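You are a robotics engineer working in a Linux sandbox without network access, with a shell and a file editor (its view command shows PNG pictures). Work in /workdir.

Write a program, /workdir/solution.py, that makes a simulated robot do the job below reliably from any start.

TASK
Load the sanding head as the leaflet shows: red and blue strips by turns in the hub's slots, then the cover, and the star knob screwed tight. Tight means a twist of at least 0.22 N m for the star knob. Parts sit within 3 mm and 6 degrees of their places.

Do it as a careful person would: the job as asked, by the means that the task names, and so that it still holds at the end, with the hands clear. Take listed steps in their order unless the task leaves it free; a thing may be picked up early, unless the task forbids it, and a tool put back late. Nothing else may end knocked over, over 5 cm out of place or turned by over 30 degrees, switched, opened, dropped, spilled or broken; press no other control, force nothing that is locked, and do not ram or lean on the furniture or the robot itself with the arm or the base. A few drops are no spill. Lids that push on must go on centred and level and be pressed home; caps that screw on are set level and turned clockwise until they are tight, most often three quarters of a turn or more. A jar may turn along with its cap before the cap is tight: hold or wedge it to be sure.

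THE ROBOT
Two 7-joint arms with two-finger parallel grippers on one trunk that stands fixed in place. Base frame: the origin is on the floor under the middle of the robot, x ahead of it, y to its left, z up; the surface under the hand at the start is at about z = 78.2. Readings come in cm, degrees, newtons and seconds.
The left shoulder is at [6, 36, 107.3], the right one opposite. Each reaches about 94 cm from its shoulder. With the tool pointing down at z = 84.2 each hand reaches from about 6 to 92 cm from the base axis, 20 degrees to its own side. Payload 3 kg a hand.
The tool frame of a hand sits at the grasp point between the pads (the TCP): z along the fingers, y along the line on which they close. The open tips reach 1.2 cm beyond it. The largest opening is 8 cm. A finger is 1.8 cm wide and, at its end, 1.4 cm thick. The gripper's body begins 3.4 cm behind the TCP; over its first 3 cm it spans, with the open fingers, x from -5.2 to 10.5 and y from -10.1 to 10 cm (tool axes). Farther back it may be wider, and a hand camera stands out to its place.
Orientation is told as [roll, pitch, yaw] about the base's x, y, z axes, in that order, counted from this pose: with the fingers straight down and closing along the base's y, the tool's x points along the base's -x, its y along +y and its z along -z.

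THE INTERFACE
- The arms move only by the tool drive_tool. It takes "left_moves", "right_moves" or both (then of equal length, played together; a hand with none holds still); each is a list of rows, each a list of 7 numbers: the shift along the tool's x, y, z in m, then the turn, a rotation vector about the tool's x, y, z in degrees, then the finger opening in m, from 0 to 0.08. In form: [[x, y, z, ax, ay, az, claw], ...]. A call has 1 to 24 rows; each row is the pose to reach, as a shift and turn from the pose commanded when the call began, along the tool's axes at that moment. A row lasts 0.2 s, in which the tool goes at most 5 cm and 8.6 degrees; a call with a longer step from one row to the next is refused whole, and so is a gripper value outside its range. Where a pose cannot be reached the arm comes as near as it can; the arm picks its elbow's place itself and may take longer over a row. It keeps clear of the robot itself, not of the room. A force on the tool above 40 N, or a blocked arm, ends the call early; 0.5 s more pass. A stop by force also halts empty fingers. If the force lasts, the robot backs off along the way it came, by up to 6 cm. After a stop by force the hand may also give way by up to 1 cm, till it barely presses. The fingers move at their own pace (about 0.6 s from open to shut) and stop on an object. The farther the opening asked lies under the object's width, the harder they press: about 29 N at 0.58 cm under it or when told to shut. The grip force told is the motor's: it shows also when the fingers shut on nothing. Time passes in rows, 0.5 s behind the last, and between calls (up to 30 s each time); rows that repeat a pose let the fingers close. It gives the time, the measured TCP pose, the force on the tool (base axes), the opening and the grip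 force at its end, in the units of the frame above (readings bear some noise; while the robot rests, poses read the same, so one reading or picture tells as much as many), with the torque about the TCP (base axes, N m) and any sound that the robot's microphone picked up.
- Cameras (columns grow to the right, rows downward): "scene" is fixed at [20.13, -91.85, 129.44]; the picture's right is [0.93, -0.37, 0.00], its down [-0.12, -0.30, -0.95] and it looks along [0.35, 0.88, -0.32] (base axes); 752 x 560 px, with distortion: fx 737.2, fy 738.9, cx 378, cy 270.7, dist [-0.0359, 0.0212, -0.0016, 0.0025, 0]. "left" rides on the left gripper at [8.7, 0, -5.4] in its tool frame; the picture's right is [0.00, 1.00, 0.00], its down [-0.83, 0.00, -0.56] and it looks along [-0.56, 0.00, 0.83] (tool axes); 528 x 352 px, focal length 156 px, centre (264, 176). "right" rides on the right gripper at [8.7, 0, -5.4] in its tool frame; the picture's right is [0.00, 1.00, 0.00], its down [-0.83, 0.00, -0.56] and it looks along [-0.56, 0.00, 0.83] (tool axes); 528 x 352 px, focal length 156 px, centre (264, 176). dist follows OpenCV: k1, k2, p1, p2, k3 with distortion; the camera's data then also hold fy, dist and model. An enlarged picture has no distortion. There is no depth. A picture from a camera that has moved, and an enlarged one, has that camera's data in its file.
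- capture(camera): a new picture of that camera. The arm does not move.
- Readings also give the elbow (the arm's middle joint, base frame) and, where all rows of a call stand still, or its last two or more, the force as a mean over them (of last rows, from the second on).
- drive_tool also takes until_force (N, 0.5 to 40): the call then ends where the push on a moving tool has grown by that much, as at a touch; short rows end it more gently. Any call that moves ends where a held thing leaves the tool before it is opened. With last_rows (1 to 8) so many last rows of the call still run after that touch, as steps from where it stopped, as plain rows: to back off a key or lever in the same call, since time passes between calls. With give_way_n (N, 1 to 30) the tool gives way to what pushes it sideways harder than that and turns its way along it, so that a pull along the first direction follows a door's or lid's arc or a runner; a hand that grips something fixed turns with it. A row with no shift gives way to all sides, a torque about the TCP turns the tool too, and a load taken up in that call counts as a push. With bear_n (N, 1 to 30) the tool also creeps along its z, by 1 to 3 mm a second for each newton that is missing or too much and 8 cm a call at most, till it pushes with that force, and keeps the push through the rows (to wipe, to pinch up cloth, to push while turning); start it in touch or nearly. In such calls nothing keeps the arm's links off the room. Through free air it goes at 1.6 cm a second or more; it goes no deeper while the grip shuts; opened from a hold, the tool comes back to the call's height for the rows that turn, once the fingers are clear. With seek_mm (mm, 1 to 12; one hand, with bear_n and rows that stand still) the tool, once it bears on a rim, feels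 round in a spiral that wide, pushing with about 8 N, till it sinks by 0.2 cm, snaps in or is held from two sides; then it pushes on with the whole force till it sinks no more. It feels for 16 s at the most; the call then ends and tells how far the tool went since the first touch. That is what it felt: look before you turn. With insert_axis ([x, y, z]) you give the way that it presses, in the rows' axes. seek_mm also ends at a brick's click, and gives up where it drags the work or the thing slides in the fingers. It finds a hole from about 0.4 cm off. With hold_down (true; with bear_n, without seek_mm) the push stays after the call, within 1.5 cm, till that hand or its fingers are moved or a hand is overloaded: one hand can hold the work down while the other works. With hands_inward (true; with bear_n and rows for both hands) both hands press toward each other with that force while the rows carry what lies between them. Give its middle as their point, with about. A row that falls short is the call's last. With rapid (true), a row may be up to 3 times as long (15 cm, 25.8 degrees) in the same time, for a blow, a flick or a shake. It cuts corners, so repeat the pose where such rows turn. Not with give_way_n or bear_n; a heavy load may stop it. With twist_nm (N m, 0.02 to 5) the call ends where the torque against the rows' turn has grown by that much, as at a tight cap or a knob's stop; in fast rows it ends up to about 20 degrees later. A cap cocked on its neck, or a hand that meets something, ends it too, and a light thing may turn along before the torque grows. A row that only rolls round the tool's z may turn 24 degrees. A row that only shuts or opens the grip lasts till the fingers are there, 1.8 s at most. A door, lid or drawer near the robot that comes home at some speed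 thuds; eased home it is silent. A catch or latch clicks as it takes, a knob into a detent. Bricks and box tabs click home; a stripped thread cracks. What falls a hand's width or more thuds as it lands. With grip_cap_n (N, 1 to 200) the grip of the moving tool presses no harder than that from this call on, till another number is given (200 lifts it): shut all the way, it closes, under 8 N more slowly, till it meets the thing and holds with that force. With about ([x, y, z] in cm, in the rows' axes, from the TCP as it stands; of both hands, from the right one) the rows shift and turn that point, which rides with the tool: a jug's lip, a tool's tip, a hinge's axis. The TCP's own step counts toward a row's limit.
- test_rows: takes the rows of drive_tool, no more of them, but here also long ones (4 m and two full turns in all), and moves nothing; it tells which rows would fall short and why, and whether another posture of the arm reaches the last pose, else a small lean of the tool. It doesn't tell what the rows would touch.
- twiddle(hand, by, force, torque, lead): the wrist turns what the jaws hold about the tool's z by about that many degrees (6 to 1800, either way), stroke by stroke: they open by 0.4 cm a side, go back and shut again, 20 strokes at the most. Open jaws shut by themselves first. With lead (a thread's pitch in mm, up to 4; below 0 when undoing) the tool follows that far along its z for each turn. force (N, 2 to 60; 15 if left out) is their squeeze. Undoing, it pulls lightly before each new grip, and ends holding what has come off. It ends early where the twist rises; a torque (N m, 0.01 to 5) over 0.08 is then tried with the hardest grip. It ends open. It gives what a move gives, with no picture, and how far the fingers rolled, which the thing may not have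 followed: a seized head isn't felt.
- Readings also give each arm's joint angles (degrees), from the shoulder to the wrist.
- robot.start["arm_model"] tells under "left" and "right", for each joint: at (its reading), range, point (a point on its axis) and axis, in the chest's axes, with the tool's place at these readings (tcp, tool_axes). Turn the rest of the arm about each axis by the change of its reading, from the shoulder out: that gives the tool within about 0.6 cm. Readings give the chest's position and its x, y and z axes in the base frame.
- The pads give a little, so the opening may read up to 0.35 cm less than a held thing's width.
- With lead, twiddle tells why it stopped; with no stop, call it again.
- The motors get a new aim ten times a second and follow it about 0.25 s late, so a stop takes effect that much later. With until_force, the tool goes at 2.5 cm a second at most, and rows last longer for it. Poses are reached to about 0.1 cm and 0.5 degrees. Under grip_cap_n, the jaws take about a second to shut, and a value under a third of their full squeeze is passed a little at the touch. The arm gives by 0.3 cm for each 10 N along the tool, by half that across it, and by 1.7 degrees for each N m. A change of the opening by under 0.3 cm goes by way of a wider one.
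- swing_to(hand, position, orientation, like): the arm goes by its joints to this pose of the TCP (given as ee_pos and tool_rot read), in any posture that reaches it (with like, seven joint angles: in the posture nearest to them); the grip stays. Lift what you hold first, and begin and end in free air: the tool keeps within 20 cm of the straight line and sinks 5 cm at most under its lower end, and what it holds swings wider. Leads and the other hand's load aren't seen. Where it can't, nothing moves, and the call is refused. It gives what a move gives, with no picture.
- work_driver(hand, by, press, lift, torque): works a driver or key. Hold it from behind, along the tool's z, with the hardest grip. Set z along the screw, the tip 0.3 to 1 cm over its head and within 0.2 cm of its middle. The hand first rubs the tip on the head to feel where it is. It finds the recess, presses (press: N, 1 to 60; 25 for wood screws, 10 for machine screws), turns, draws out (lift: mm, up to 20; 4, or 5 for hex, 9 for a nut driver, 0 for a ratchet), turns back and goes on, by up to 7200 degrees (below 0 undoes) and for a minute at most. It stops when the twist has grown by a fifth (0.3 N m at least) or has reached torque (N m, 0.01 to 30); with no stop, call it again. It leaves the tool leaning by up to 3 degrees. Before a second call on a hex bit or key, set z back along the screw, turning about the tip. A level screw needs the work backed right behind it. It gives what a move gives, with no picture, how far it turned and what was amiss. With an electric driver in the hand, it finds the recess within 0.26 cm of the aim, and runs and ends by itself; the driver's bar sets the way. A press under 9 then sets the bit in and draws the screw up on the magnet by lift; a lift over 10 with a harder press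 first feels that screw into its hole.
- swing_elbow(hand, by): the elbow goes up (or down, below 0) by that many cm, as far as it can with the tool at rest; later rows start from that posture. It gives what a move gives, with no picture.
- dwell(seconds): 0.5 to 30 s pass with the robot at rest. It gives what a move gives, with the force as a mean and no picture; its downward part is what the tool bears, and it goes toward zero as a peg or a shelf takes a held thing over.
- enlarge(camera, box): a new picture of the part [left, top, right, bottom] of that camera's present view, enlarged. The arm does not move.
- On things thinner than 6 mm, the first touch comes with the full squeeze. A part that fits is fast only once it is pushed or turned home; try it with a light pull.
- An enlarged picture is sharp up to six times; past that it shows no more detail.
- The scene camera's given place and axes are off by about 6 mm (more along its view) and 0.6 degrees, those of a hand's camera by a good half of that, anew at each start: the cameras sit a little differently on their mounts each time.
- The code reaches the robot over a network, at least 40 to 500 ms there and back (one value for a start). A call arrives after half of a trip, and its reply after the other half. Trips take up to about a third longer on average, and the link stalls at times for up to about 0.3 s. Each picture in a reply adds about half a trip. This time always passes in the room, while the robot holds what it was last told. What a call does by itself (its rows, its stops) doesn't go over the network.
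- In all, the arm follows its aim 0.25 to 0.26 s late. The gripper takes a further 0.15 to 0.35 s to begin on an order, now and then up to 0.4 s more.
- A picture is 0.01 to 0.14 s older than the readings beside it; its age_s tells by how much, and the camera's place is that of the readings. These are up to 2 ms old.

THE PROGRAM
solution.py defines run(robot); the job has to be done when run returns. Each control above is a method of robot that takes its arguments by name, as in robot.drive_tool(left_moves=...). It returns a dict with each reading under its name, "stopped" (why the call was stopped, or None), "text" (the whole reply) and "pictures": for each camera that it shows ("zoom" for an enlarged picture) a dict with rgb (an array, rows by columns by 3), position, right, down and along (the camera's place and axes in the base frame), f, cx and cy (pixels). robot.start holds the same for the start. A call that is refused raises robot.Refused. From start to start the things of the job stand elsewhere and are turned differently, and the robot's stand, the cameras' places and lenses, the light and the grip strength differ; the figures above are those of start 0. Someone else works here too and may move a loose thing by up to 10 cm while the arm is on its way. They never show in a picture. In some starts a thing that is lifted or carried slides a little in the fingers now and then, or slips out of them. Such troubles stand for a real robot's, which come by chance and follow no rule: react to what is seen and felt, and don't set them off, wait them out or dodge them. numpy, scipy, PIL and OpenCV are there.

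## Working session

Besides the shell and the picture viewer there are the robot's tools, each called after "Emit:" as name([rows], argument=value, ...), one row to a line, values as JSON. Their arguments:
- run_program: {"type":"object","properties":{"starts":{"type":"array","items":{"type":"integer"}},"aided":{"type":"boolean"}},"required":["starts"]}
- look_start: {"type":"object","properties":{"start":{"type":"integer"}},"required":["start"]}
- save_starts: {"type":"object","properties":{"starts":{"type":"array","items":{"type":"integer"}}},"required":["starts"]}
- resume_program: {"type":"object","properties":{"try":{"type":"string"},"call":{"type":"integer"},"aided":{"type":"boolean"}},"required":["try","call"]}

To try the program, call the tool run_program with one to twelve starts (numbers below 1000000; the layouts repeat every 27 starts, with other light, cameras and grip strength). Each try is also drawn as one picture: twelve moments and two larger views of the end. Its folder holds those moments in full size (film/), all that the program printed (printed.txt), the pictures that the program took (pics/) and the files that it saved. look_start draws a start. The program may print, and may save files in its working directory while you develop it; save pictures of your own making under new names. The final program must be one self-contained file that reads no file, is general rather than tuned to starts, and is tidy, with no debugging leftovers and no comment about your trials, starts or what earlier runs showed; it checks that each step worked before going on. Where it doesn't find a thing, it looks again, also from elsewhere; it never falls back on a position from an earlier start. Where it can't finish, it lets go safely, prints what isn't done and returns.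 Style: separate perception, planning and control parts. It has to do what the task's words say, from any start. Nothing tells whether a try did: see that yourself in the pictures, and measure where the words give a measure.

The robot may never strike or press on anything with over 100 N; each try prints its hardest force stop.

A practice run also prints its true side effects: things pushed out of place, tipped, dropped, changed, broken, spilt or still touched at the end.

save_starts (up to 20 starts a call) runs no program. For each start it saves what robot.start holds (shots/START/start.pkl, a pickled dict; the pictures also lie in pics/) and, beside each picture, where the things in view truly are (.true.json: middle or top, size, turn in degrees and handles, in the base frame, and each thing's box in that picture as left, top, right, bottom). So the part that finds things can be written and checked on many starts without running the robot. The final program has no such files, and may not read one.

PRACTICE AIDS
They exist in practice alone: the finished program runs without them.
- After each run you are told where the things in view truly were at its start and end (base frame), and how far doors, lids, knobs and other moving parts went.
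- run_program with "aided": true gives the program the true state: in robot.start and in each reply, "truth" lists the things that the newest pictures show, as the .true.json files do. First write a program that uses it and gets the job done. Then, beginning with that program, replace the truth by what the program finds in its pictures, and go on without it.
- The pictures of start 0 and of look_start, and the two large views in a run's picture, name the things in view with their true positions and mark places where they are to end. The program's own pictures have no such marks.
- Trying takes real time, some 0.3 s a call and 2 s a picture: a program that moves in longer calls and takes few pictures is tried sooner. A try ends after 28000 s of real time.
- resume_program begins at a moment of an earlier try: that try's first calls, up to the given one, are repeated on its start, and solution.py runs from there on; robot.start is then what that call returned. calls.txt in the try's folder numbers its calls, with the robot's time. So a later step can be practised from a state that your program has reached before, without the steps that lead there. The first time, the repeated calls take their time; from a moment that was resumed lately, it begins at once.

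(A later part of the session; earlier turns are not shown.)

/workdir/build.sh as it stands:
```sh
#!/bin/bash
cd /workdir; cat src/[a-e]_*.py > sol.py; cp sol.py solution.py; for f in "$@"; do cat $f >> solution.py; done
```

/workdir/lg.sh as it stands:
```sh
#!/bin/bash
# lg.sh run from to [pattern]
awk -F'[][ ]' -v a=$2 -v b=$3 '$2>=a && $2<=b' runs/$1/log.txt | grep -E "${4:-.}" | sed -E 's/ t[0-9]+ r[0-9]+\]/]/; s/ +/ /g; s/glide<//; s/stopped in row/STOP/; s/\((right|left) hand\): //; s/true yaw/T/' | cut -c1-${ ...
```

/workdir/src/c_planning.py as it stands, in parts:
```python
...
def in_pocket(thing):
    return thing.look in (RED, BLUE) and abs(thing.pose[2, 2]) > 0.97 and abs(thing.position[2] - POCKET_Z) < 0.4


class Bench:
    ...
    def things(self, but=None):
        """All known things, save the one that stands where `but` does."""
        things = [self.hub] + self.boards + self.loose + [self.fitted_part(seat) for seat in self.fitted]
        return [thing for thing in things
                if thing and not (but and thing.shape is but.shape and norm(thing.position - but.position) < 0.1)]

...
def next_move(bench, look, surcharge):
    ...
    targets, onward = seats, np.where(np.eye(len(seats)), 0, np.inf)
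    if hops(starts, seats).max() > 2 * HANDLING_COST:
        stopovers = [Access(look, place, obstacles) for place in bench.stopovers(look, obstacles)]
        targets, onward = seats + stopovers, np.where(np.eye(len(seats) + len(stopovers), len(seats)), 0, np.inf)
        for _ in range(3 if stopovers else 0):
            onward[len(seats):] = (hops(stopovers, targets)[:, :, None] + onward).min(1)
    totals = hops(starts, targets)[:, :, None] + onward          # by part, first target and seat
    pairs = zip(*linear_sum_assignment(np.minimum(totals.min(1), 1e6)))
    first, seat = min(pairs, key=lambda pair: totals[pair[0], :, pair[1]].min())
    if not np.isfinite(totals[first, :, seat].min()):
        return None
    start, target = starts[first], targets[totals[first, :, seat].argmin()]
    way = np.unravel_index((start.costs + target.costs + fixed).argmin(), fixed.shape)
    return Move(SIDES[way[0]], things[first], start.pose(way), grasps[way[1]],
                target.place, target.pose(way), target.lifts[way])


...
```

Emit:
run_program(starts=[2,6,9], aided=true)

```text
start 2: the program ran to its end; ended at 130 s after 52 calls; force stops 0; side effects: head strip is still touched; picture: runs/010_start2/film.png
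truly, at the start (base frame, cm): red sanding strip middle [62.0, 15.3, 81.6], turned -84.0 degrees; blue sanding strip middle [66.5, 15.8, 81.6], turned -84.0 degrees; red sanding strip middle [75.7, 16.8, 81.6], turned -84.0 degrees; blue sanding strip middle [71.1, 16.3, 81.6], turned -84.0 degrees; red sanding strip middle [63.1, -16.2, 81.6], turned -101.0 degrees; blue sanding strip middle [80.3, 17.3, 81.6], turned -84.0 degrees; red sanding strip middle [67.6, -17.1, 81.6], turned -101.0 degrees; blue sanding strip middle [58.6, -15.3, 81.6], turned -101.0 degrees; red sanding strip middle [72.1, -18.1, 81.6], turned -101.0 degrees; blue sanding strip middle [76.6, -19.0, 81.6], turned -101.0 degrees; hub cover middle [63.1, 24.1, 79.9], turned -103.0 degrees; star knob middle [62.7, -24.0, 80.4], turned 49.0 degrees; parts board middle [66.7, -21.6, 79.3], turned -101.0 degrees; parts board middle [70.6, 20.8, 79.3], turned -84.0 degrees; slotted hub middle [67.5, 0.0, 83.8], turned -90.0 degrees; rough wooden holder middle [63.5, 42.0, 81.4], turned -160.0 degrees
truly, at the end (base frame, cm): red sanding strip middle [62.0, 15.3, 81.6], turned -84.0 degrees; blue sanding strip middle [66.5, 15.8, 81.6], turned -84.0 degrees; red sanding strip middle [75.7, 16.8, 81.6], turned -84.0 degrees; blue sanding strip middle [71.1, 16.3, 81.6], turned -84.0 degrees; red sanding strip middle [63.1, -16.2, 81.6], turned -101.0 degrees; blue sanding strip middle [80.3, 17.3, 81.6], turned -84.0 degrees; red sanding strip middle [67.6, -5.4, 89.6], turned -90.0 degrees; blue sanding strip middle [58.6, -15.3, 81.6], turned -101.0 degrees; red sanding strip middle [72.1, -18.1, 81.6], turned -101.0 degrees; blue sanding strip middle [76.6, -19.0, 81.6], turned -101.0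 degrees; hub cover middle [63.1, 24.1, 79.9], turned -103.0 degrees; star knob middle [62.7, -24.0, 80.4], turned 49.0 degrees; slotted hub middle [67.5, 0.0, 83.8], turned -90.0 degrees; parts board middle [66.7, -21.6, 79.3], turned -101.0 degrees; rough wooden holder middle [87.5, -23.1, 84.1], turned -82.0 degrees; parts board middle [70.6, 20.8, 79.3], turned -84.0 degrees
truly, parts that move: grinder switch slides from 0 (shut) to 12 (open) mm: -0 at the start, -0 to -0 on the way, -0 at the end; speed dial turns from 0 (shut) to 180 (open) degrees: 90 at the start, 90 to 90 on the way, 90 at the end
[52] Traceback (most recent call last):
  File "solution.py", line 1614, in run
    try: _run(_Robot(robot))
         ~~~~^^^^^^^^^^^^^^^
  File "solution.py", line 1537, in run
    job.work()
    ~~~~~~~~^^
  File "solution.py", line 1527, in work
    self.fit_all(look)
    ~~~~~~~~~~~~^^^^^^
  File "solution.py", line 1518, in fit_all
    self.transfer(move)
    ~~~~~~~~~~~~~^^^^^^
  File "solution.py", line 1456, in transfer
    self.put(arm, move.place, move.goal, move.lift)
    ~~~~~~~~^^^^^^^^^^^^^^^^^^^^^^^^^^^^^^^^^^^^^^^
  File "solution.py", line 1419, in put
    stages = [(place.depth - 0.6, 0.15), (lift + 0.35, 0.4)] * (place.depth > 1) + [(-0.35, 0.15)] * (lift == 0)
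                                                                                   ~~~~~~~~~~~~~~~~^~~~~~~~~~~~~
TypeError: can't multiply sequence by non-int of type 'numpy.bool'

[52] calls 52 robot s 129.8 real s 140

start 6: the program ran to its end; ended at 130 s after 50 calls; force stops 0; side effects: head strip is still touched; picture: runs/010_start6/film.png
truly, at the start (base frame, cm): red sanding strip middle [62.4, 14.8, 81.6], turned -91.0 degrees; blue sanding strip middle [67.0, 14.7, 81.6], turned -91.0 degrees; red sanding strip middle [76.2, 14.5, 81.6], turned -91.0 degrees; blue sanding strip middle [71.6, 14.6, 81.6], turned -91.0 degrees; red sanding strip middle [64.9, -15.5, 81.6], turned -90.0 degrees; blue sanding strip middle [80.8, 14.4, 81.6], turned -91.0 degrees; red sanding strip middle [69.5, -15.5, 81.6], turned -90.0 degrees; blue sanding strip middle [60.3, -15.5, 81.6], turned -90.0 degrees; red sanding strip middle [74.1, -15.5, 81.6], turned -90.0 degrees; blue sanding strip middle [78.7, -15.5, 81.6], turned -90.0 degrees; hub cover middle [67.4, 24.8, 79.9], turned 44.0 degrees; star knob middle [55.4, -35.8, 79.5], turned -155.0 degrees; parts board middle [69.5, -20.0, 79.3], turned -90.0 degrees; rough wooden holder middle [87.5, -23.1, 84.1], turned -82.0 degrees; parts board middle [71.7, 19.1, 79.3], turned -91.0 degrees; grinder switch middle [79.8, -44.6, 85.0], slid to -0.0 (shut 0.0, open 1.2)
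truly, at the end (base frame, cm): red sanding strip middle [62.5, -1.6, 89.6], turned -162.0 degrees; blue sanding strip middle [67.0, 14.7, 81.6], turned -91.0 degrees; red sanding strip middle [76.2, 14.5, 81.6], turned -91.0 degrees; blue sanding strip middle [71.6, 14.6, 81.6], turned -91.0 degrees; red sanding strip middle [64.9, -15.5, 81.6], turned -90.0 degrees; blue sanding strip middle [80.8, 14.4, 81.6], turned -91.0 degrees; red sanding strip middle [69.5, -15.5, 81.6], turned -90.0 degrees; blue sanding strip middle [60.3, -15.5, 81.6], turned -90.0 degrees; red sanding strip middle [74.1, -15.5, 81.6], turned -90.0 degrees; blue sanding strip middle [78.7, -15.5, 81.6], turned -90.0 degrees; hub cover middle [67.4, 24.8, 79.9], turned 44.0 degrees; star knob middle [55.4, -35.8, 79.5], turned -155.0 degrees; slotted hub middle [67.5, 0.0, 83.8], turned -90.0 degrees; parts board middle [69.5, -20.0, 79.3], turned -90.0 degrees; parts board middle [71.7, 19.1, 79.3], turned -91.0 degrees; rough wooden holder middle [87.5, -23.1, 84.1], turned -82.0 degrees
truly, parts that move: grinder switch slides from 0 (shut) to 12 (open) mm: -0 at the start, -0 to -0 on the way, -0 at the end; speed dial turns from 0 (shut) to 180 (open) degrees: 90 at the start, 90 to 90 on the way, 90 at the end
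[50] Traceback (most recent call last):
  File "solution.py", line 1614, in run
    try: _run(_Robot(robot))
         ~~~~^^^^^^^^^^^^^^^
  File "solution.py", line 1537, in run
    job.work()
    ~~~~~~~~^^
  File "solution.py", line 1527, in work
    self.fit_all(look)
    ~~~~~~~~~~~~^^^^^^
  File "solution.py", line 1518, in fit_all
    self.transfer(move)
    ~~~~~~~~~~~~~^^^^^^
  File "solution.py", line 1456, in transfer
    self.put(arm, move.place, move.goal, move.lift)
    ~~~~~~~~^^^^^^^^^^^^^^^^^^^^^^^^^^^^^^^^^^^^^^^
  File "solution.py", line 1419, in put
    stages = [(place.depth - 0.6, 0.15), (lift + 0.35, 0.4)] * (place.depth > 1) + [(-0.35, 0.15)] * (lift == 0)
                                                                                   ~~~~~~~~~~~~~~~~^~~~~~~~~~~~~
TypeError: can't multiply sequence by non-int of type 'numpy.bool'

[50] calls 50 robot s 130.2 real s 133

start 9: the program ran to its end; ended at 182 s after 76 calls; force stops 0; side effects: head strip is still touched; picture: runs/010_start9/film.png
truly, at the start (base frame, cm): red sanding strip middle [59.1, 19.9, 81.6], turned -92.0 degrees; blue sanding strip middle [63.7, 19.7, 81.6], turned -92.0 degrees; red sanding strip middle [72.9, 19.4, 81.6], turned -92.0 degrees; blue sanding strip middle [68.3, 19.6, 81.6], turned -92.0 degrees; red sanding strip middle [61.1, -13.4, 81.6], turned -73.0 degrees; blue sanding strip middle [77.5, 19.2, 81.6], turned -92.0 degrees; red sanding strip middle [65.5, -12.0, 81.6], turned -73.0 degrees; blue sanding strip middle [56.7, -14.7, 81.6], turned -73.0 degrees; red sanding strip middle [69.9, -10.6, 81.6], turned -73.0 degrees; blue sanding strip middle [74.3, -9.3, 81.6], turned -73.0 degrees; hub cover middle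 [62.4, 30.0, 79.9], turned 43.0 degrees; star knob middle [64.7, -20.0, 80.4], turned -115.0 degrees; parts board middle [68.5, 24.1, 79.3], turned -92.0 degrees; parts board middle [66.8, -16.3, 79.3], turned -73.0 degrees; rough wooden holder middle [63.5, 47.0, 81.4], turned -160.0 degrees; slotted hub middle [67.5, 5.0, 83.8], turned -90.0 degrees
truly, at the end (base frame, cm): red sanding strip middle [59.1, 19.9, 81.6], turned -92.0 degrees; blue sanding strip middle [63.7, 19.7, 81.6], turned -92.0 degrees; red sanding strip middle [72.9, 19.4, 81.6], turned -92.0 degrees; blue sanding strip middle [68.3, 19.6, 81.6], turned -92.0 degrees; red sanding strip middle [60.6, -0.6, 78.6], turned 113.0 degrees; blue sanding strip middle [77.5, 19.2, 81.6], turned -92.0 degrees; red sanding strip middle [65.4, -12.0, 81.6], turned -73.0 degrees; blue sanding strip middle [56.7, -14.8, 81.6], turned -73.0 degrees; red sanding strip middle [67.5, -0.5, 89.6], turned -90.0 degrees; blue sanding strip middle [74.2, -9.3, 81.6], turned -73.0 degrees; hub cover middle [62.4, 30.0, 79.9], turned 43.0 degrees; star knob middle [64.7, -20.0, 80.4], turned -115.0 degrees; slotted hub middle [67.5, 5.0, 83.8], turned -90.0 degrees; parts board middle [66.8, -16.3, 79.3], turned -73.0 degrees; rough wooden holder middle [87.5, -18.1, 84.1], turned -82.0 degrees; parts board middle [68.5, 24.1, 79.3], turned -92.0 degrees
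truly, parts that move: grinder switch slides from 0 (shut) to 12 (open) mm: -0 at the start, -0 to -0 on the way, -0 at the end; speed dial turns from 0 (shut) to 180 (open) degrees: 90 at the start, 90 to 90 on the way, 90 at the end
[50] Setback: the red strip slipped out of the fingers.
[76] Traceback (most recent call last):
  File "solution.py", line 1614, in run
    try: _run(_Robot(robot))
         ~~~~^^^^^^^^^^^^^^^
  File "solution.py", line 1537, in run
    job.work()
    ~~~~~~~~^^
  File "solution.py", line 1527, in work
    self.fit_all(look)
    ~~~~~~~~~~~~^^^^^^
  File "solution.py", line 1518, in fit_all
    self.transfer(move)
    ~~~~~~~~~~~~~^^^^^^
  File "solution.py", line 1456, in transfer
    self.put(arm, move.place, move.goal, move.lift)
    ~~~~~~~~^^^^^^^^^^^^^^^^^^^^^^^^^^^^^^^^^^^^^^^
  File "solution.py", line 1419, in put
    stages = [(place.depth - 0.6, 0.15), (lift + 0.35, 0.4)] * (place.depth > 1) + [(-0.35, 0.15)] * (lift == 0)
                                                                                   ~~~~~~~~~~~~~~~~^~~~~~~~~~~~~
TypeError: can't multiply sequence by non-int of type 'numpy.bool'

[76] calls 76 robot s 181.9 real s 190
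```

```bash
cd /workdir; W=220 ./lg.sh 010_start9 36 76
```

```text
[37] travel<wide_views l 9 [57.38, 37.07, 99.22] e [-0.04 0.02 0.02] w 8.0 F [-1.1, -0.5, -0.7] M [-0.03, 0.01, -0.02] q7 -26 elb 135 
[39] travel<wide_views l 7 [57.5, 25.04, 99.2] e [ 0.08 -0.01 -0. ] w 8.0 F [1.3, -0.6, 1.0] M [-0.01, 0.01, 0.0] q7 -15 elb 134 
[41] travel<wide_views l 7 [57.48, 13.09, 99.16] e [ 0.06 0.04 -0.04] w 8.0 F [0.9, -0.2, 0.3] M [-0.02, -0.01, -0.01] q7 -4 elb 132 
[42] #6 places 1 [[72.4, 19.6, 82.6], [69.4, -9.9, 82.6], [58.4, 20.1, 82.6], [64.9, -10.9, 82.6], [60.4, -12.4, 82.6]]
[42] #7 places 2 [[76.9, 19.6, 82.6], [73.9, -8.4, 82.6], [67.9, 20.1, 82.6], [55.9, -13.4, 82.6], [63.4, 20.6, 82.6]]
[42] PLAN #8 right w0.7 c0.0 red [ 60.97 -13.29 81.57] yaw -73.5 tilt 0.0 -> 8 lean 0/0 lift 0.0 spare 21.2/12.3 roll -39/62
[43] travel<park l 17 [39.98, 43.99, 104.31] e [-0.02 -0.01 0.11] w 8.0 F [0.2, 0.4, 0.2] M [-0.02, -0.03, -0.04] q7 -14 elb 133 
[44] travel<pick r 24 [54.29, -23.5, 103.93] e [-0. 0.01 -0.05] w 1.67 F [0.8, -0.6, 0.4] M [0.02, 0.01, 0.01] q7 -52 elb 139 
[45] travel<pick r 18 [61.1, -13.49, 87.63] e [ 0.02 0.18 -0.04] w 1.67 F [0.1, -0.1, 0.9] M [0.0, 0.0, 0.0] q7 -83 elb 133 
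[46] #9 pick red [ 61.02 -13.32 81.58] yaw -73.0 tilt 0.2 (0.76 0.79 1.00) moved 0.06 0.6 | err [-0.08 0.08 -0.02] T -73.0 tilt 0
[47] feel<pick<transfer r 13 [61.19, -13.91, 83.19] e [ 0.05 -0.2 0.01] w 1.67 F [0.2, 0.3, 0.5] M [0.02, 0.0, 0.0] q7 -83 elb 131 
[48] open_to<pick<transfer r 1 [61.19, -13.91, 83.19] e [0. 0. 0.] w 0.6 F [0.6, -0.2, 0.2] M [0.02, 0.01, 0.03] q7 -83 elb 131 
[49] rise<pick r 3 [61.12, -13.89, 85.58] e [-0.07 0.02 -0.01] w 0.6 F [0.3, 0.6, 0.7] M [-0.02, 0.04, -0.02] q7 -83 elb 132 
[50] travel<put r 24 [61.37, -9.85, 94.18] e [ -0.4 -13.09 0.02] w 0.01 F [-1.0, -0.8, -0.1] M [-0.05, -0.01, 0.0] q7 -60 elb 134 STOP 10 the held thing lef 
[50] >>> Setback: the red strip slipped out of the fingers.
[51] travel<wide_views r 22 [70.44, -3.0, 101.19] e [ 0.02 -0.05 -0.01] w 8.02 F [0.1, 0.6, 0.9] M [0.03, 0.02, -0.04] q7 31 elb 132 
[53] travel<wide_views r 7 [70.34, -14.94, 101.17] e [-0.08 0.01 -0.03] w 8.02 F [0.0, -0.2, 0.4] M [0.0, 0.04, 0.05] q7 21 elb 135 
[55] travel<wide_views r 7 [70.51, -26.99, 101.12] e [ 0.09 -0.04 -0.08] w 8.02 F [-0.6, 0.8, 0.0] M [-0.01, 0.03, 0.0] q7 8 elb 136 
[57] travel<wide_views r 9 [57.41, -26.95, 99.15] e [-0.01 -0. -0.05] w 8.02 F [-1.0, 0.0, 0.1] M [0.01, -0.03, 0.02] q7 10 elb 139 
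[59] travel<wide_views r 7 [57.41, -14.89, 99.23] e [-0.01 0.06 0.03] w 8.02 F [0.1, 0.0, 0.1] M [0.02, 0.01, 0.0] q7 22 elb 138 
[61] travel<wide_views r 7 [57.5, -2.92, 99.24] e [0.08 0.03 0.04] w 8.02 F [-0.4, -0.2, -0.3] M [0.0, 0.03, -0.01] q7 32 elb 136 
[62] #10 places 1 [[61.4, -0.9, 78.8], [82.4, -40.4, 78.8], [82.4, -36.9, 81.7]]
[63] travel<views_round r 12 [61.39, -0.95, 88.98] e [-0.03 -0. 0.01] w 8.02 F [-0.8, -0.2, -0.1] M [-0.01, 0.04, -0.04] q7 63 elb 130 
[65] travel<views_round r 23 [61.41, -0.93, 85.67] e [-0.01 0.02 -0.13] w 8.02 F [-0.6, 0.9, 0.5] M [0.03, -0.01, -0.01] q7 -37 elb 129 
[67] travel<views_round r 24 [61.41, -1.0, 85.76] e [-0.01 -0.05 -0.04] w 8.02 F [-1.2, 1.1, 0.6] M [-0.04, 0.03, -0.02] q7 -138 elb 127 
[68] #11 recognise
[68] #12 recognise red [60.47 -0.48 78.56] yaw 112.9 tilt 89.5 (0.98 0.91 1.00) moved 0.11 7.2 | err [-0.13 0.12 -0.04] T 113.0 tilt 90
[68] #13 recognise red [60.47 -0.48 78.56] yaw 112.9 tilt 89.6 (0.98 0.91 1.00) moved 0.00 0.1 | err [-0.13 0.12 -0.04] T 113.0 tilt 90
[68] PLAN #14 right w0.7 c0.0 red [ 69.77 -10.57 81.57] yaw -72.9 tilt 0.3 -> 0 lean 0/0 lift 0.0 spare 12.1/9.9 roll -41/-15
[69] travel<pick r 16 [70.0, -11.18, 87.71] e [ 0.12 -0.22 0.04] w 1.66 F [-0.8, 0.0, 0.1] M [-0.02, 0.0, -0.02] q7 -77 elb 127 
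[70] #15 pick red [ 69.77 -10.61 81.58] yaw -72.9 tilt 0.3 (0.76 0.78 1.00) moved 0.04 0.4 | err [-0.03 0.09 -0.02] T -73.0 tilt 0
[71] feel<pick<transfer r 13 [69.91, -11.04, 83.19] e [ 0.02 -0.04 0.01] w 1.66 F [0.3, 0.1, -0.4] M [-0.02, -0.02, -0.01] q7 -76 elb 125 
[72] open_to<pick<transfer r 1 [69.91, -11.05, 83.19] e [ 0. -0.01 0. ] w 0.61 F [-0.1, 0.1, -0.8] M [-0.04, -0.02, -0.03] q7 -76 elb 125 
[73] rise<pick r 4 [69.88, -11.1, 85.56] e [-0.03 -0.05 -0.03] w 0.61 F [-0.4, -0.6, 0.0] M [0.0, -0.02, -0.03] q7 -77 elb 126 
[74] travel<put r 11 [67.37, -0.69, 94.18] e [-0.02 0.03 0.02] w 0.61 F [-0.6, -0.8, 0.9] M [0.04, 0.03, 0.03] q7 -53 elb 128 
[75] #16 track_load red [67.32 -0.2 92.54] yaw -90.1 tilt 0.2 (0.74 0.75 1.00) moved 0.11 0.3 | err [-0.08 0.1 -0.06] T -90.0 tilt 0
[75] #17 track_hub hub [67.47 5.03 86.81] yaw -90.3 tilt 0.0 (1.00 1.00 1.00) moved 0.05 0.1 | err [-0.03 0.03 3.01] T -90.0 tilt 0
[76] put<transfer r 4 [67.54, -0.83, 91.19] e [ 0.03 -0.13 -0.09] w 0.61 F [0.2, -0.3, 0.3] M [-0.01, 0.04, 0.0] q7 -52 elb 127 
[76] >>> Traceback (most recent call last):
[76] mounts [('left', array([-0.08, -0.02, -0.18]), array([0.12, 0.13, 0.07])), ('right', array([-0.02, -0. , 0.22]), array([ 0.03, -0.17, -0.34]))]
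[76] >>> calls 76 robot s 181.9 real s 190
```

View /workdir/runs/010_start9/film.png

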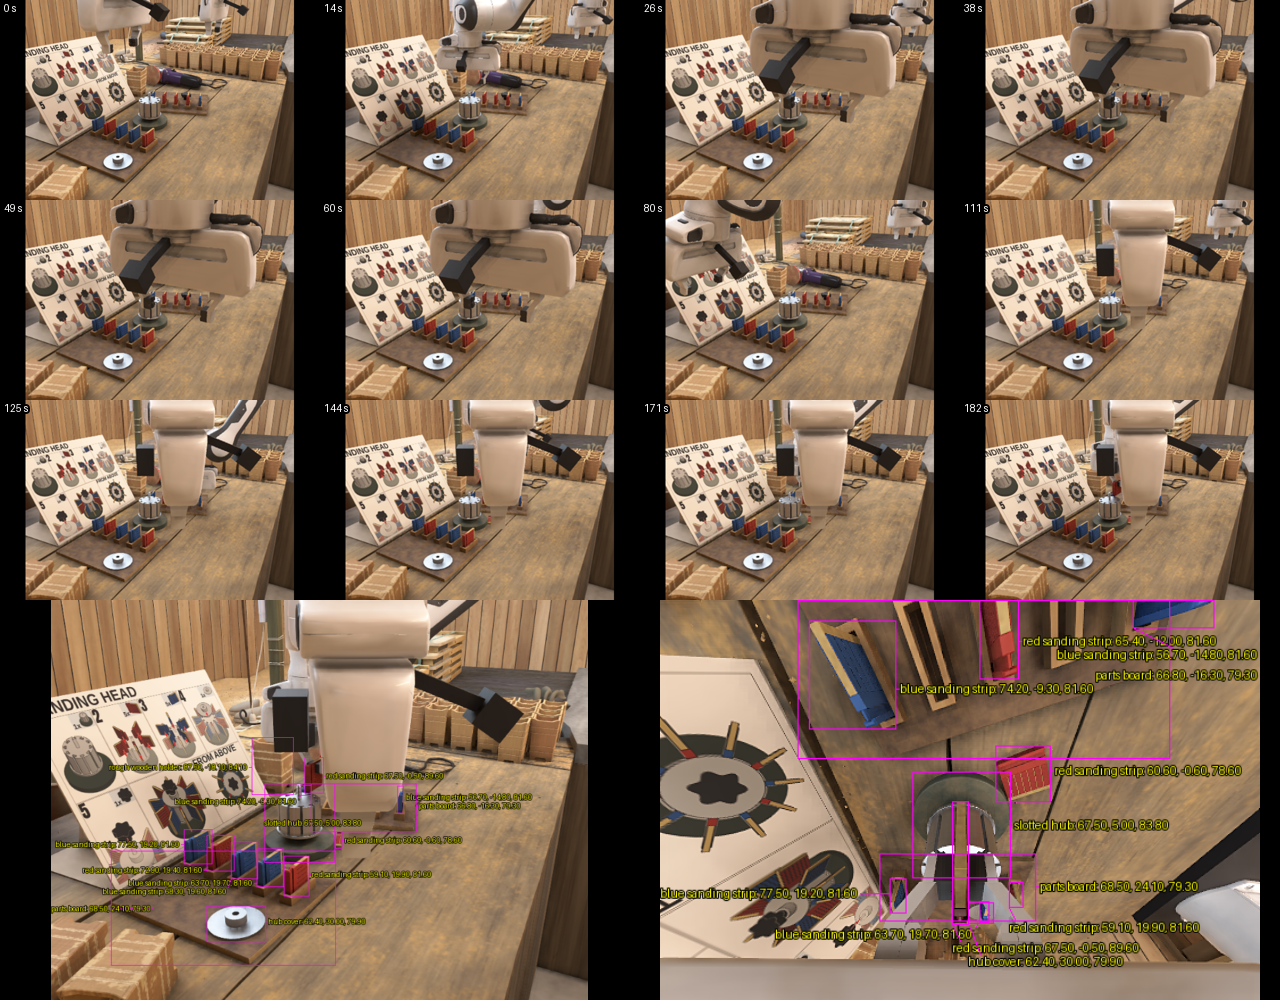

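```bash
cd /workdir && python3 - <<'E'
import re
p='src/e_job.py'; s=open(p).read()
s=s.replace("""        stages = [(place.depth - 0.6, 0.15), (lift + 0.35, 0.4)] * (place.depth > 1) + [(-0.35, 0.15)] * (lift == 0)
""","""        stages = [(place.depth - 0.6, 0.15), (lift + 0.35, 0.4)] if place.depth > 1 else []
        if lift == 0:
            stages.append((-0.35, 0.15))
""")
open(p,'w').write(s)
p='src/c_planning.py'; s=open(p).read()
s=s.replace("""    first, seat = min(pairs, key=lambda pair: totals[pair[0], :, pair[1]].min())
""","""    first, seat = min(pairs, key=lambda pair: totals[pair[0], :, pair[1]].min() + 1e3 * in_pocket(things[pair[0]]))
""")
open(p,'w').write(s)
E
./build.sh hook.py
```

```text
(no output)
```

Emit:
run_program(starts=[2,6,9], aided=true)

```text
start 2: the program ran to its end; ended at 1119 s after 480 calls; force stops 0; side effects: none; picture: runs/011_start2/film.png
truly, at the start (base frame, cm): red sanding strip middle [62.0, 15.3, 81.6], turned -84.0 degrees; blue sanding strip middle [66.5, 15.8, 81.6], turned -84.0 degrees; red sanding strip middle [75.7, 16.8, 81.6], turned -84.0 degrees; blue sanding strip middle [71.1, 16.3, 81.6], turned -84.0 degrees; red sanding strip middle [63.1, -16.2, 81.6], turned -101.0 degrees; blue sanding strip middle [80.3, 17.3, 81.6], turned -84.0 degrees; red sanding strip middle [67.6, -17.1, 81.6], turned -101.0 degrees; blue sanding strip middle [58.6, -15.3, 81.6], turned -101.0 degrees; red sanding strip middle [72.1, -18.1, 81.6], turned -101.0 degrees; blue sanding strip middle [76.6, -19.0, 81.6], turned -101.0 degrees; hub cover middle [63.1, 24.1, 79.9], turned -103.0 degrees; star knob middle [62.7, -24.0, 80.4], turned 49.0 degrees; parts board middle [66.7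, -21.6, 79.3], turned -101.0 degrees; parts board middle [70.6, 20.8, 79.3], turned -84.0 degrees; slotted hub middle [67.5, 0.0, 83.8], turned -90.0 degrees; rough wooden holder middle [63.5, 42.0, 81.4], turned -160.0 degrees
truly, at the end (base frame, cm): red sanding strip middle [62.4, -1.9, 84.2], turned -160.0 degrees; blue sanding strip middle [72.3, 1.8, 84.2], turned 20.0 degrees; red sanding strip middle [70.4, 4.3, 84.2], turned 56.0 degrees; blue sanding strip middle [62.3, 1.4, 84.2], turned 164.0 degrees; red sanding strip middle [64.1, 4.2, 84.2], turned 128.0 degrees; blue sanding strip middle [67.2, 5.2, 84.2], turned 92.0 degrees; red sanding strip middle [67.5, -5.3, 84.2], turned -88.0 degrees; blue sanding strip middle [64.4, -4.4, 84.2], turned -124.0 degrees; red sanding strip middle [72.5, -1.4, 84.3], turned -13.0 degrees; blue sanding strip middle [70.5, -4.3, 84.3], turned -56.0 degrees; hub cover middle [67.4, -0.1, 87.6], turned -172.0 degrees; star knob middle [90.8, -18.1, 79.5], turned 162.0 degrees; rough wooden holder middle [63.5, 42.0, 81.4], turned -160.0 degrees; speed dial middle [68.9, -47.0, 80.7], turned to 90.0 degrees (shut 0.0, open 180.0); rough wooden holder middle [72.0, 44.0, 81.4], turned -162.0 degrees; rough wooden holder middle [70.0, 59.0, 81.4], turned -110.0 degrees
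truly, parts that move: grinder switch slides from 0 (shut) to 12 (open) mm: -0 at the start, -0 to -0 on the way, 0 at the end; speed dial turns from 0 (shut) to 180 (open) degrees: 90 at the start, 90 to 90 on the way, 90 at the end; sanding pad turns from 0 (shut) to 360 (open) degrees: -0 at the start, -0 to -0 on the way, 0 at the end
[87] Setback: the red strip is not where it was.
[129] Setback: the red strip is not where it was.
[166] Setback: the hub is not where it was.
[179] Setback: the hub is not where it was.
[200] Setback: the blue strip is not where it was.
[307] Setback: the blue strip is not where it was.
[330] Setback: the blue strip is not where it was.
[375] Setback: the cover slipped out of the fingers.
[427] Setback: the star knob slipped out of the fingers.
[478] Giving up: no way was found to fit the star knob.
[480] calls 480 robot s 1118.8 real s 1261

start 6: the program ran to its end; ended at 681 s after 270 calls; force stops 0; side effects: none; picture: runs/011_start6/film.png
truly, at the start (base frame, cm): red sanding strip middle [62.4, 14.8, 81.6], turned -91.0 degrees; blue sanding strip middle [67.0, 14.7, 81.6], turned -91.0 degrees; red sanding strip middle [76.2, 14.5, 81.6], turned -91.0 degrees; blue sanding strip middle [71.6, 14.6, 81.6], turned -91.0 degrees; red sanding strip middle [64.9, -15.5, 81.6], turned -90.0 degrees; blue sanding strip middle [80.8, 14.4, 81.6], turned -91.0 degrees; red sanding strip middle [69.5, -15.5, 81.6], turned -90.0 degrees; blue sanding strip middle [60.3, -15.5, 81.6], turned -90.0 degrees; red sanding strip middle [74.1, -15.5, 81.6], turned -90.0 degrees; blue sanding strip middle [78.7, -15.5, 81.6], turned -90.0 degrees; hub cover middle [67.4, 24.8, 79.9], turned 44.0 degrees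; star knob middle [55.4, -35.8, 79.5], turned -155.0 degrees; parts board middle [69.5, -20.0, 79.3], turned -90.0 degrees; rough wooden holder middle [87.5, -23.1, 84.1], turned -82.0 degrees; parts board middle [71.7, 19.1, 79.3], turned -91.0 degrees; grinder switch middle [79.8, -44.6, 85.0], slid to -0.0 (shut 0.0, open 1.2)
truly, at the end (base frame, cm): red sanding strip middle [62.5, -1.7, 84.2], turned -162.0 degrees; blue sanding strip middle [62.5, 1.7, 84.2], turned 162.0 degrees; red sanding strip middle [70.6, 4.3, 84.2], turned 54.0 degrees; blue sanding strip middle [72.6, 1.6, 84.2], turned 18.0 degrees; red sanding strip middle [64.4, 4.3, 84.2], turned 126.0 degrees; blue sanding strip middle [67.5, 5.3, 84.2], turned 90.0 degrees; red sanding strip middle [67.5, -5.3, 84.2], turned -90.0 degrees; blue sanding strip middle [64.4, -4.3, 84.3], turned -126.0 degrees; red sanding strip middle [72.5, -1.7, 84.2], turned -18.0 degrees; blue sanding strip middle [70.6, -4.3, 84.3], turned -54.0 degrees; hub cover middle [67.5, -0.1, 87.6], turned 31.0 degrees; star knob middle [52.0, -28.8, 79.5], turned -155.0 degrees; rough wooden holder middle [63.5, 42.0, 81.4], turned -160.0 degrees; speed dial middle [68.9, -46.8, 80.7], turned to 90.0 degrees (shut 0.0, open 180.0); rough wooden holder middle [72.0, 44.0, 81.4], turned -162.0 degrees; rough wooden holder middle [70.0, 59.0, 81.4], turned -110.0 degrees
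truly, parts that move: grinder switch slides from 0 (shut) to 12 (open) mm: -0 at the start, -0 to -0 on the way, -0 at the end; speed dial turns from 0 (shut) to 180 (open) degrees: 90 at the start, 90 to 90 on the way, 90 at the end; sanding pad turns from 0 (shut) to 360 (open) degrees: -0 at the start, -0 to -0 on the way, -0 at the end
[256] Setback: the left arm fell short by 19.5 cm and 4 degrees.
[257] Setback: the left arm fell short by 19.5 cm and 4 degrees.
[258] Setback: the left arm fell short by 19.5 cm and 4 degrees.
[259] Setback: the left arm fell short by 19.5 cm and 4 degrees.
[260] Setback: the left arm fell short by 19.5 cm and 4 degrees.
[261] Setback: the left arm fell short by 19.5 cm and 4 degrees.
[262] Setback: the left arm fell short by 19.5 cm and 4 degrees.
[263] Setback: the left arm fell short by 19.5 cm and 4 degrees.
[264] Setback: the left arm fell short by 19.5 cm and 4 degrees.
[265] Setback: the left arm fell short by 19.5 cm and 4 degrees.
[266] Setback: the left arm fell short by 19.5 cm and 4 degrees.
[267] Setback: the left arm fell short by 19.5 cm and 4 degrees.
[268] Setback: the left arm fell short by 19.5 cm and 4 degrees.
[268] Giving up: no way was found to fit the star knob.
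[270] calls 270 robot s 680.9 real s 732

start 9: the program ran to its end; ended at 295 s after 123 calls; force stops 0; side effects: none; picture: runs/011_start9/film.png
truly, at the start (base frame, cm): red sanding strip middle [59.1, 19.9, 81.6], turned -92.0 degrees; blue sanding strip middle [63.7, 19.7, 81.6], turned -92.0 degrees; red sanding strip middle [72.9, 19.4, 81.6], turned -92.0 degrees; blue sanding strip middle [68.3, 19.6, 81.6], turned -92.0 degrees; red sanding strip middle [61.1, -13.4, 81.6], turned -73.0 degrees; blue sanding strip middle [77.5, 19.2, 81.6], turned -92.0 degrees; red sanding strip middle [65.5, -12.0, 81.6], turned -73.0 degrees; blue sanding strip middle [56.7, -14.7, 81.6], turned -73.0 degrees; red sanding strip middle [69.9, -10.6, 81.6], turned -73.0 degrees; blue sanding strip middle [74.3, -9.3, 81.6], turned -73.0 degrees; hub cover middle [62.4, 30.0, 79.9], turned 43.0 degrees; star knob middle [64.7, -20.0, 80.4], turned -115.0 degrees; parts board middle [68.5, 24.1, 79.3], turned -92.0 degrees; parts board middle [66.8, -16.3, 79.3], turned -73.0 degrees; rough wooden holder middle [63.5, 47.0, 81.4], turned -160.0 degrees; slotted hub middle [67.5, 5.0, 83.8], turned -90.0 degrees
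truly, at the end (base frame, cm): red sanding strip middle [72.5, 3.4, 84.2], turned -18.0 degrees; blue sanding strip middle [63.7, 19.7, 81.6], turned -92.0 degrees; red sanding strip middle [70.6, 9.3, 84.2], turned 54.0 degrees; blue sanding strip middle [68.3, 19.6, 81.6], turned -92.0 degrees; red sanding strip middle [54.7, -5.3, 78.6], turned -69.0 degrees; blue sanding strip middle [77.5, 19.2, 81.6], turned -92.0 degrees; red sanding strip middle [62.5, 3.4, 84.2], turned -162.0 degrees; blue sanding strip middle [56.7, -14.7, 81.6], turned -73.0 degrees; red sanding strip middle [67.5, -0.3, 84.2], turned -90.0 degrees; blue sanding strip middle [74.3, -9.3, 81.6], turned -73.0 degrees; hub cover middle [62.4, 30.0, 79.9], turned 43.0 degrees; star knob middle [64.7, -20.0, 80.4], turned -115.0 degrees; rough wooden holder middle [63.5, 47.0, 81.4], turned -160.0 degrees; speed dial middle [68.9, -41.8, 80.7], turned to 90.0 degrees (shut 0.0, open 180.0); rough wooden holder middle [72.0, 49.0, 81.4], turned -162.0 degrees; rough wooden holder middle [70.0, 64.0, 81.4], turned -110.0 degrees
truly, parts that move: grinder switch slides from 0 (shut) to 12 (open) mm: -0 at the start, -0 to -0 on the way, -0 at the end; speed dial turns from 0 (shut) to 180 (open) degrees: 90 at the start, 90 to 90 on the way, 90 at the end
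[50] Setback: the red strip slipped out of the fingers.
[121] Giving up: no way was found to fit the red strip.
[123] calls 123 robot s 294.8 real s 319
```

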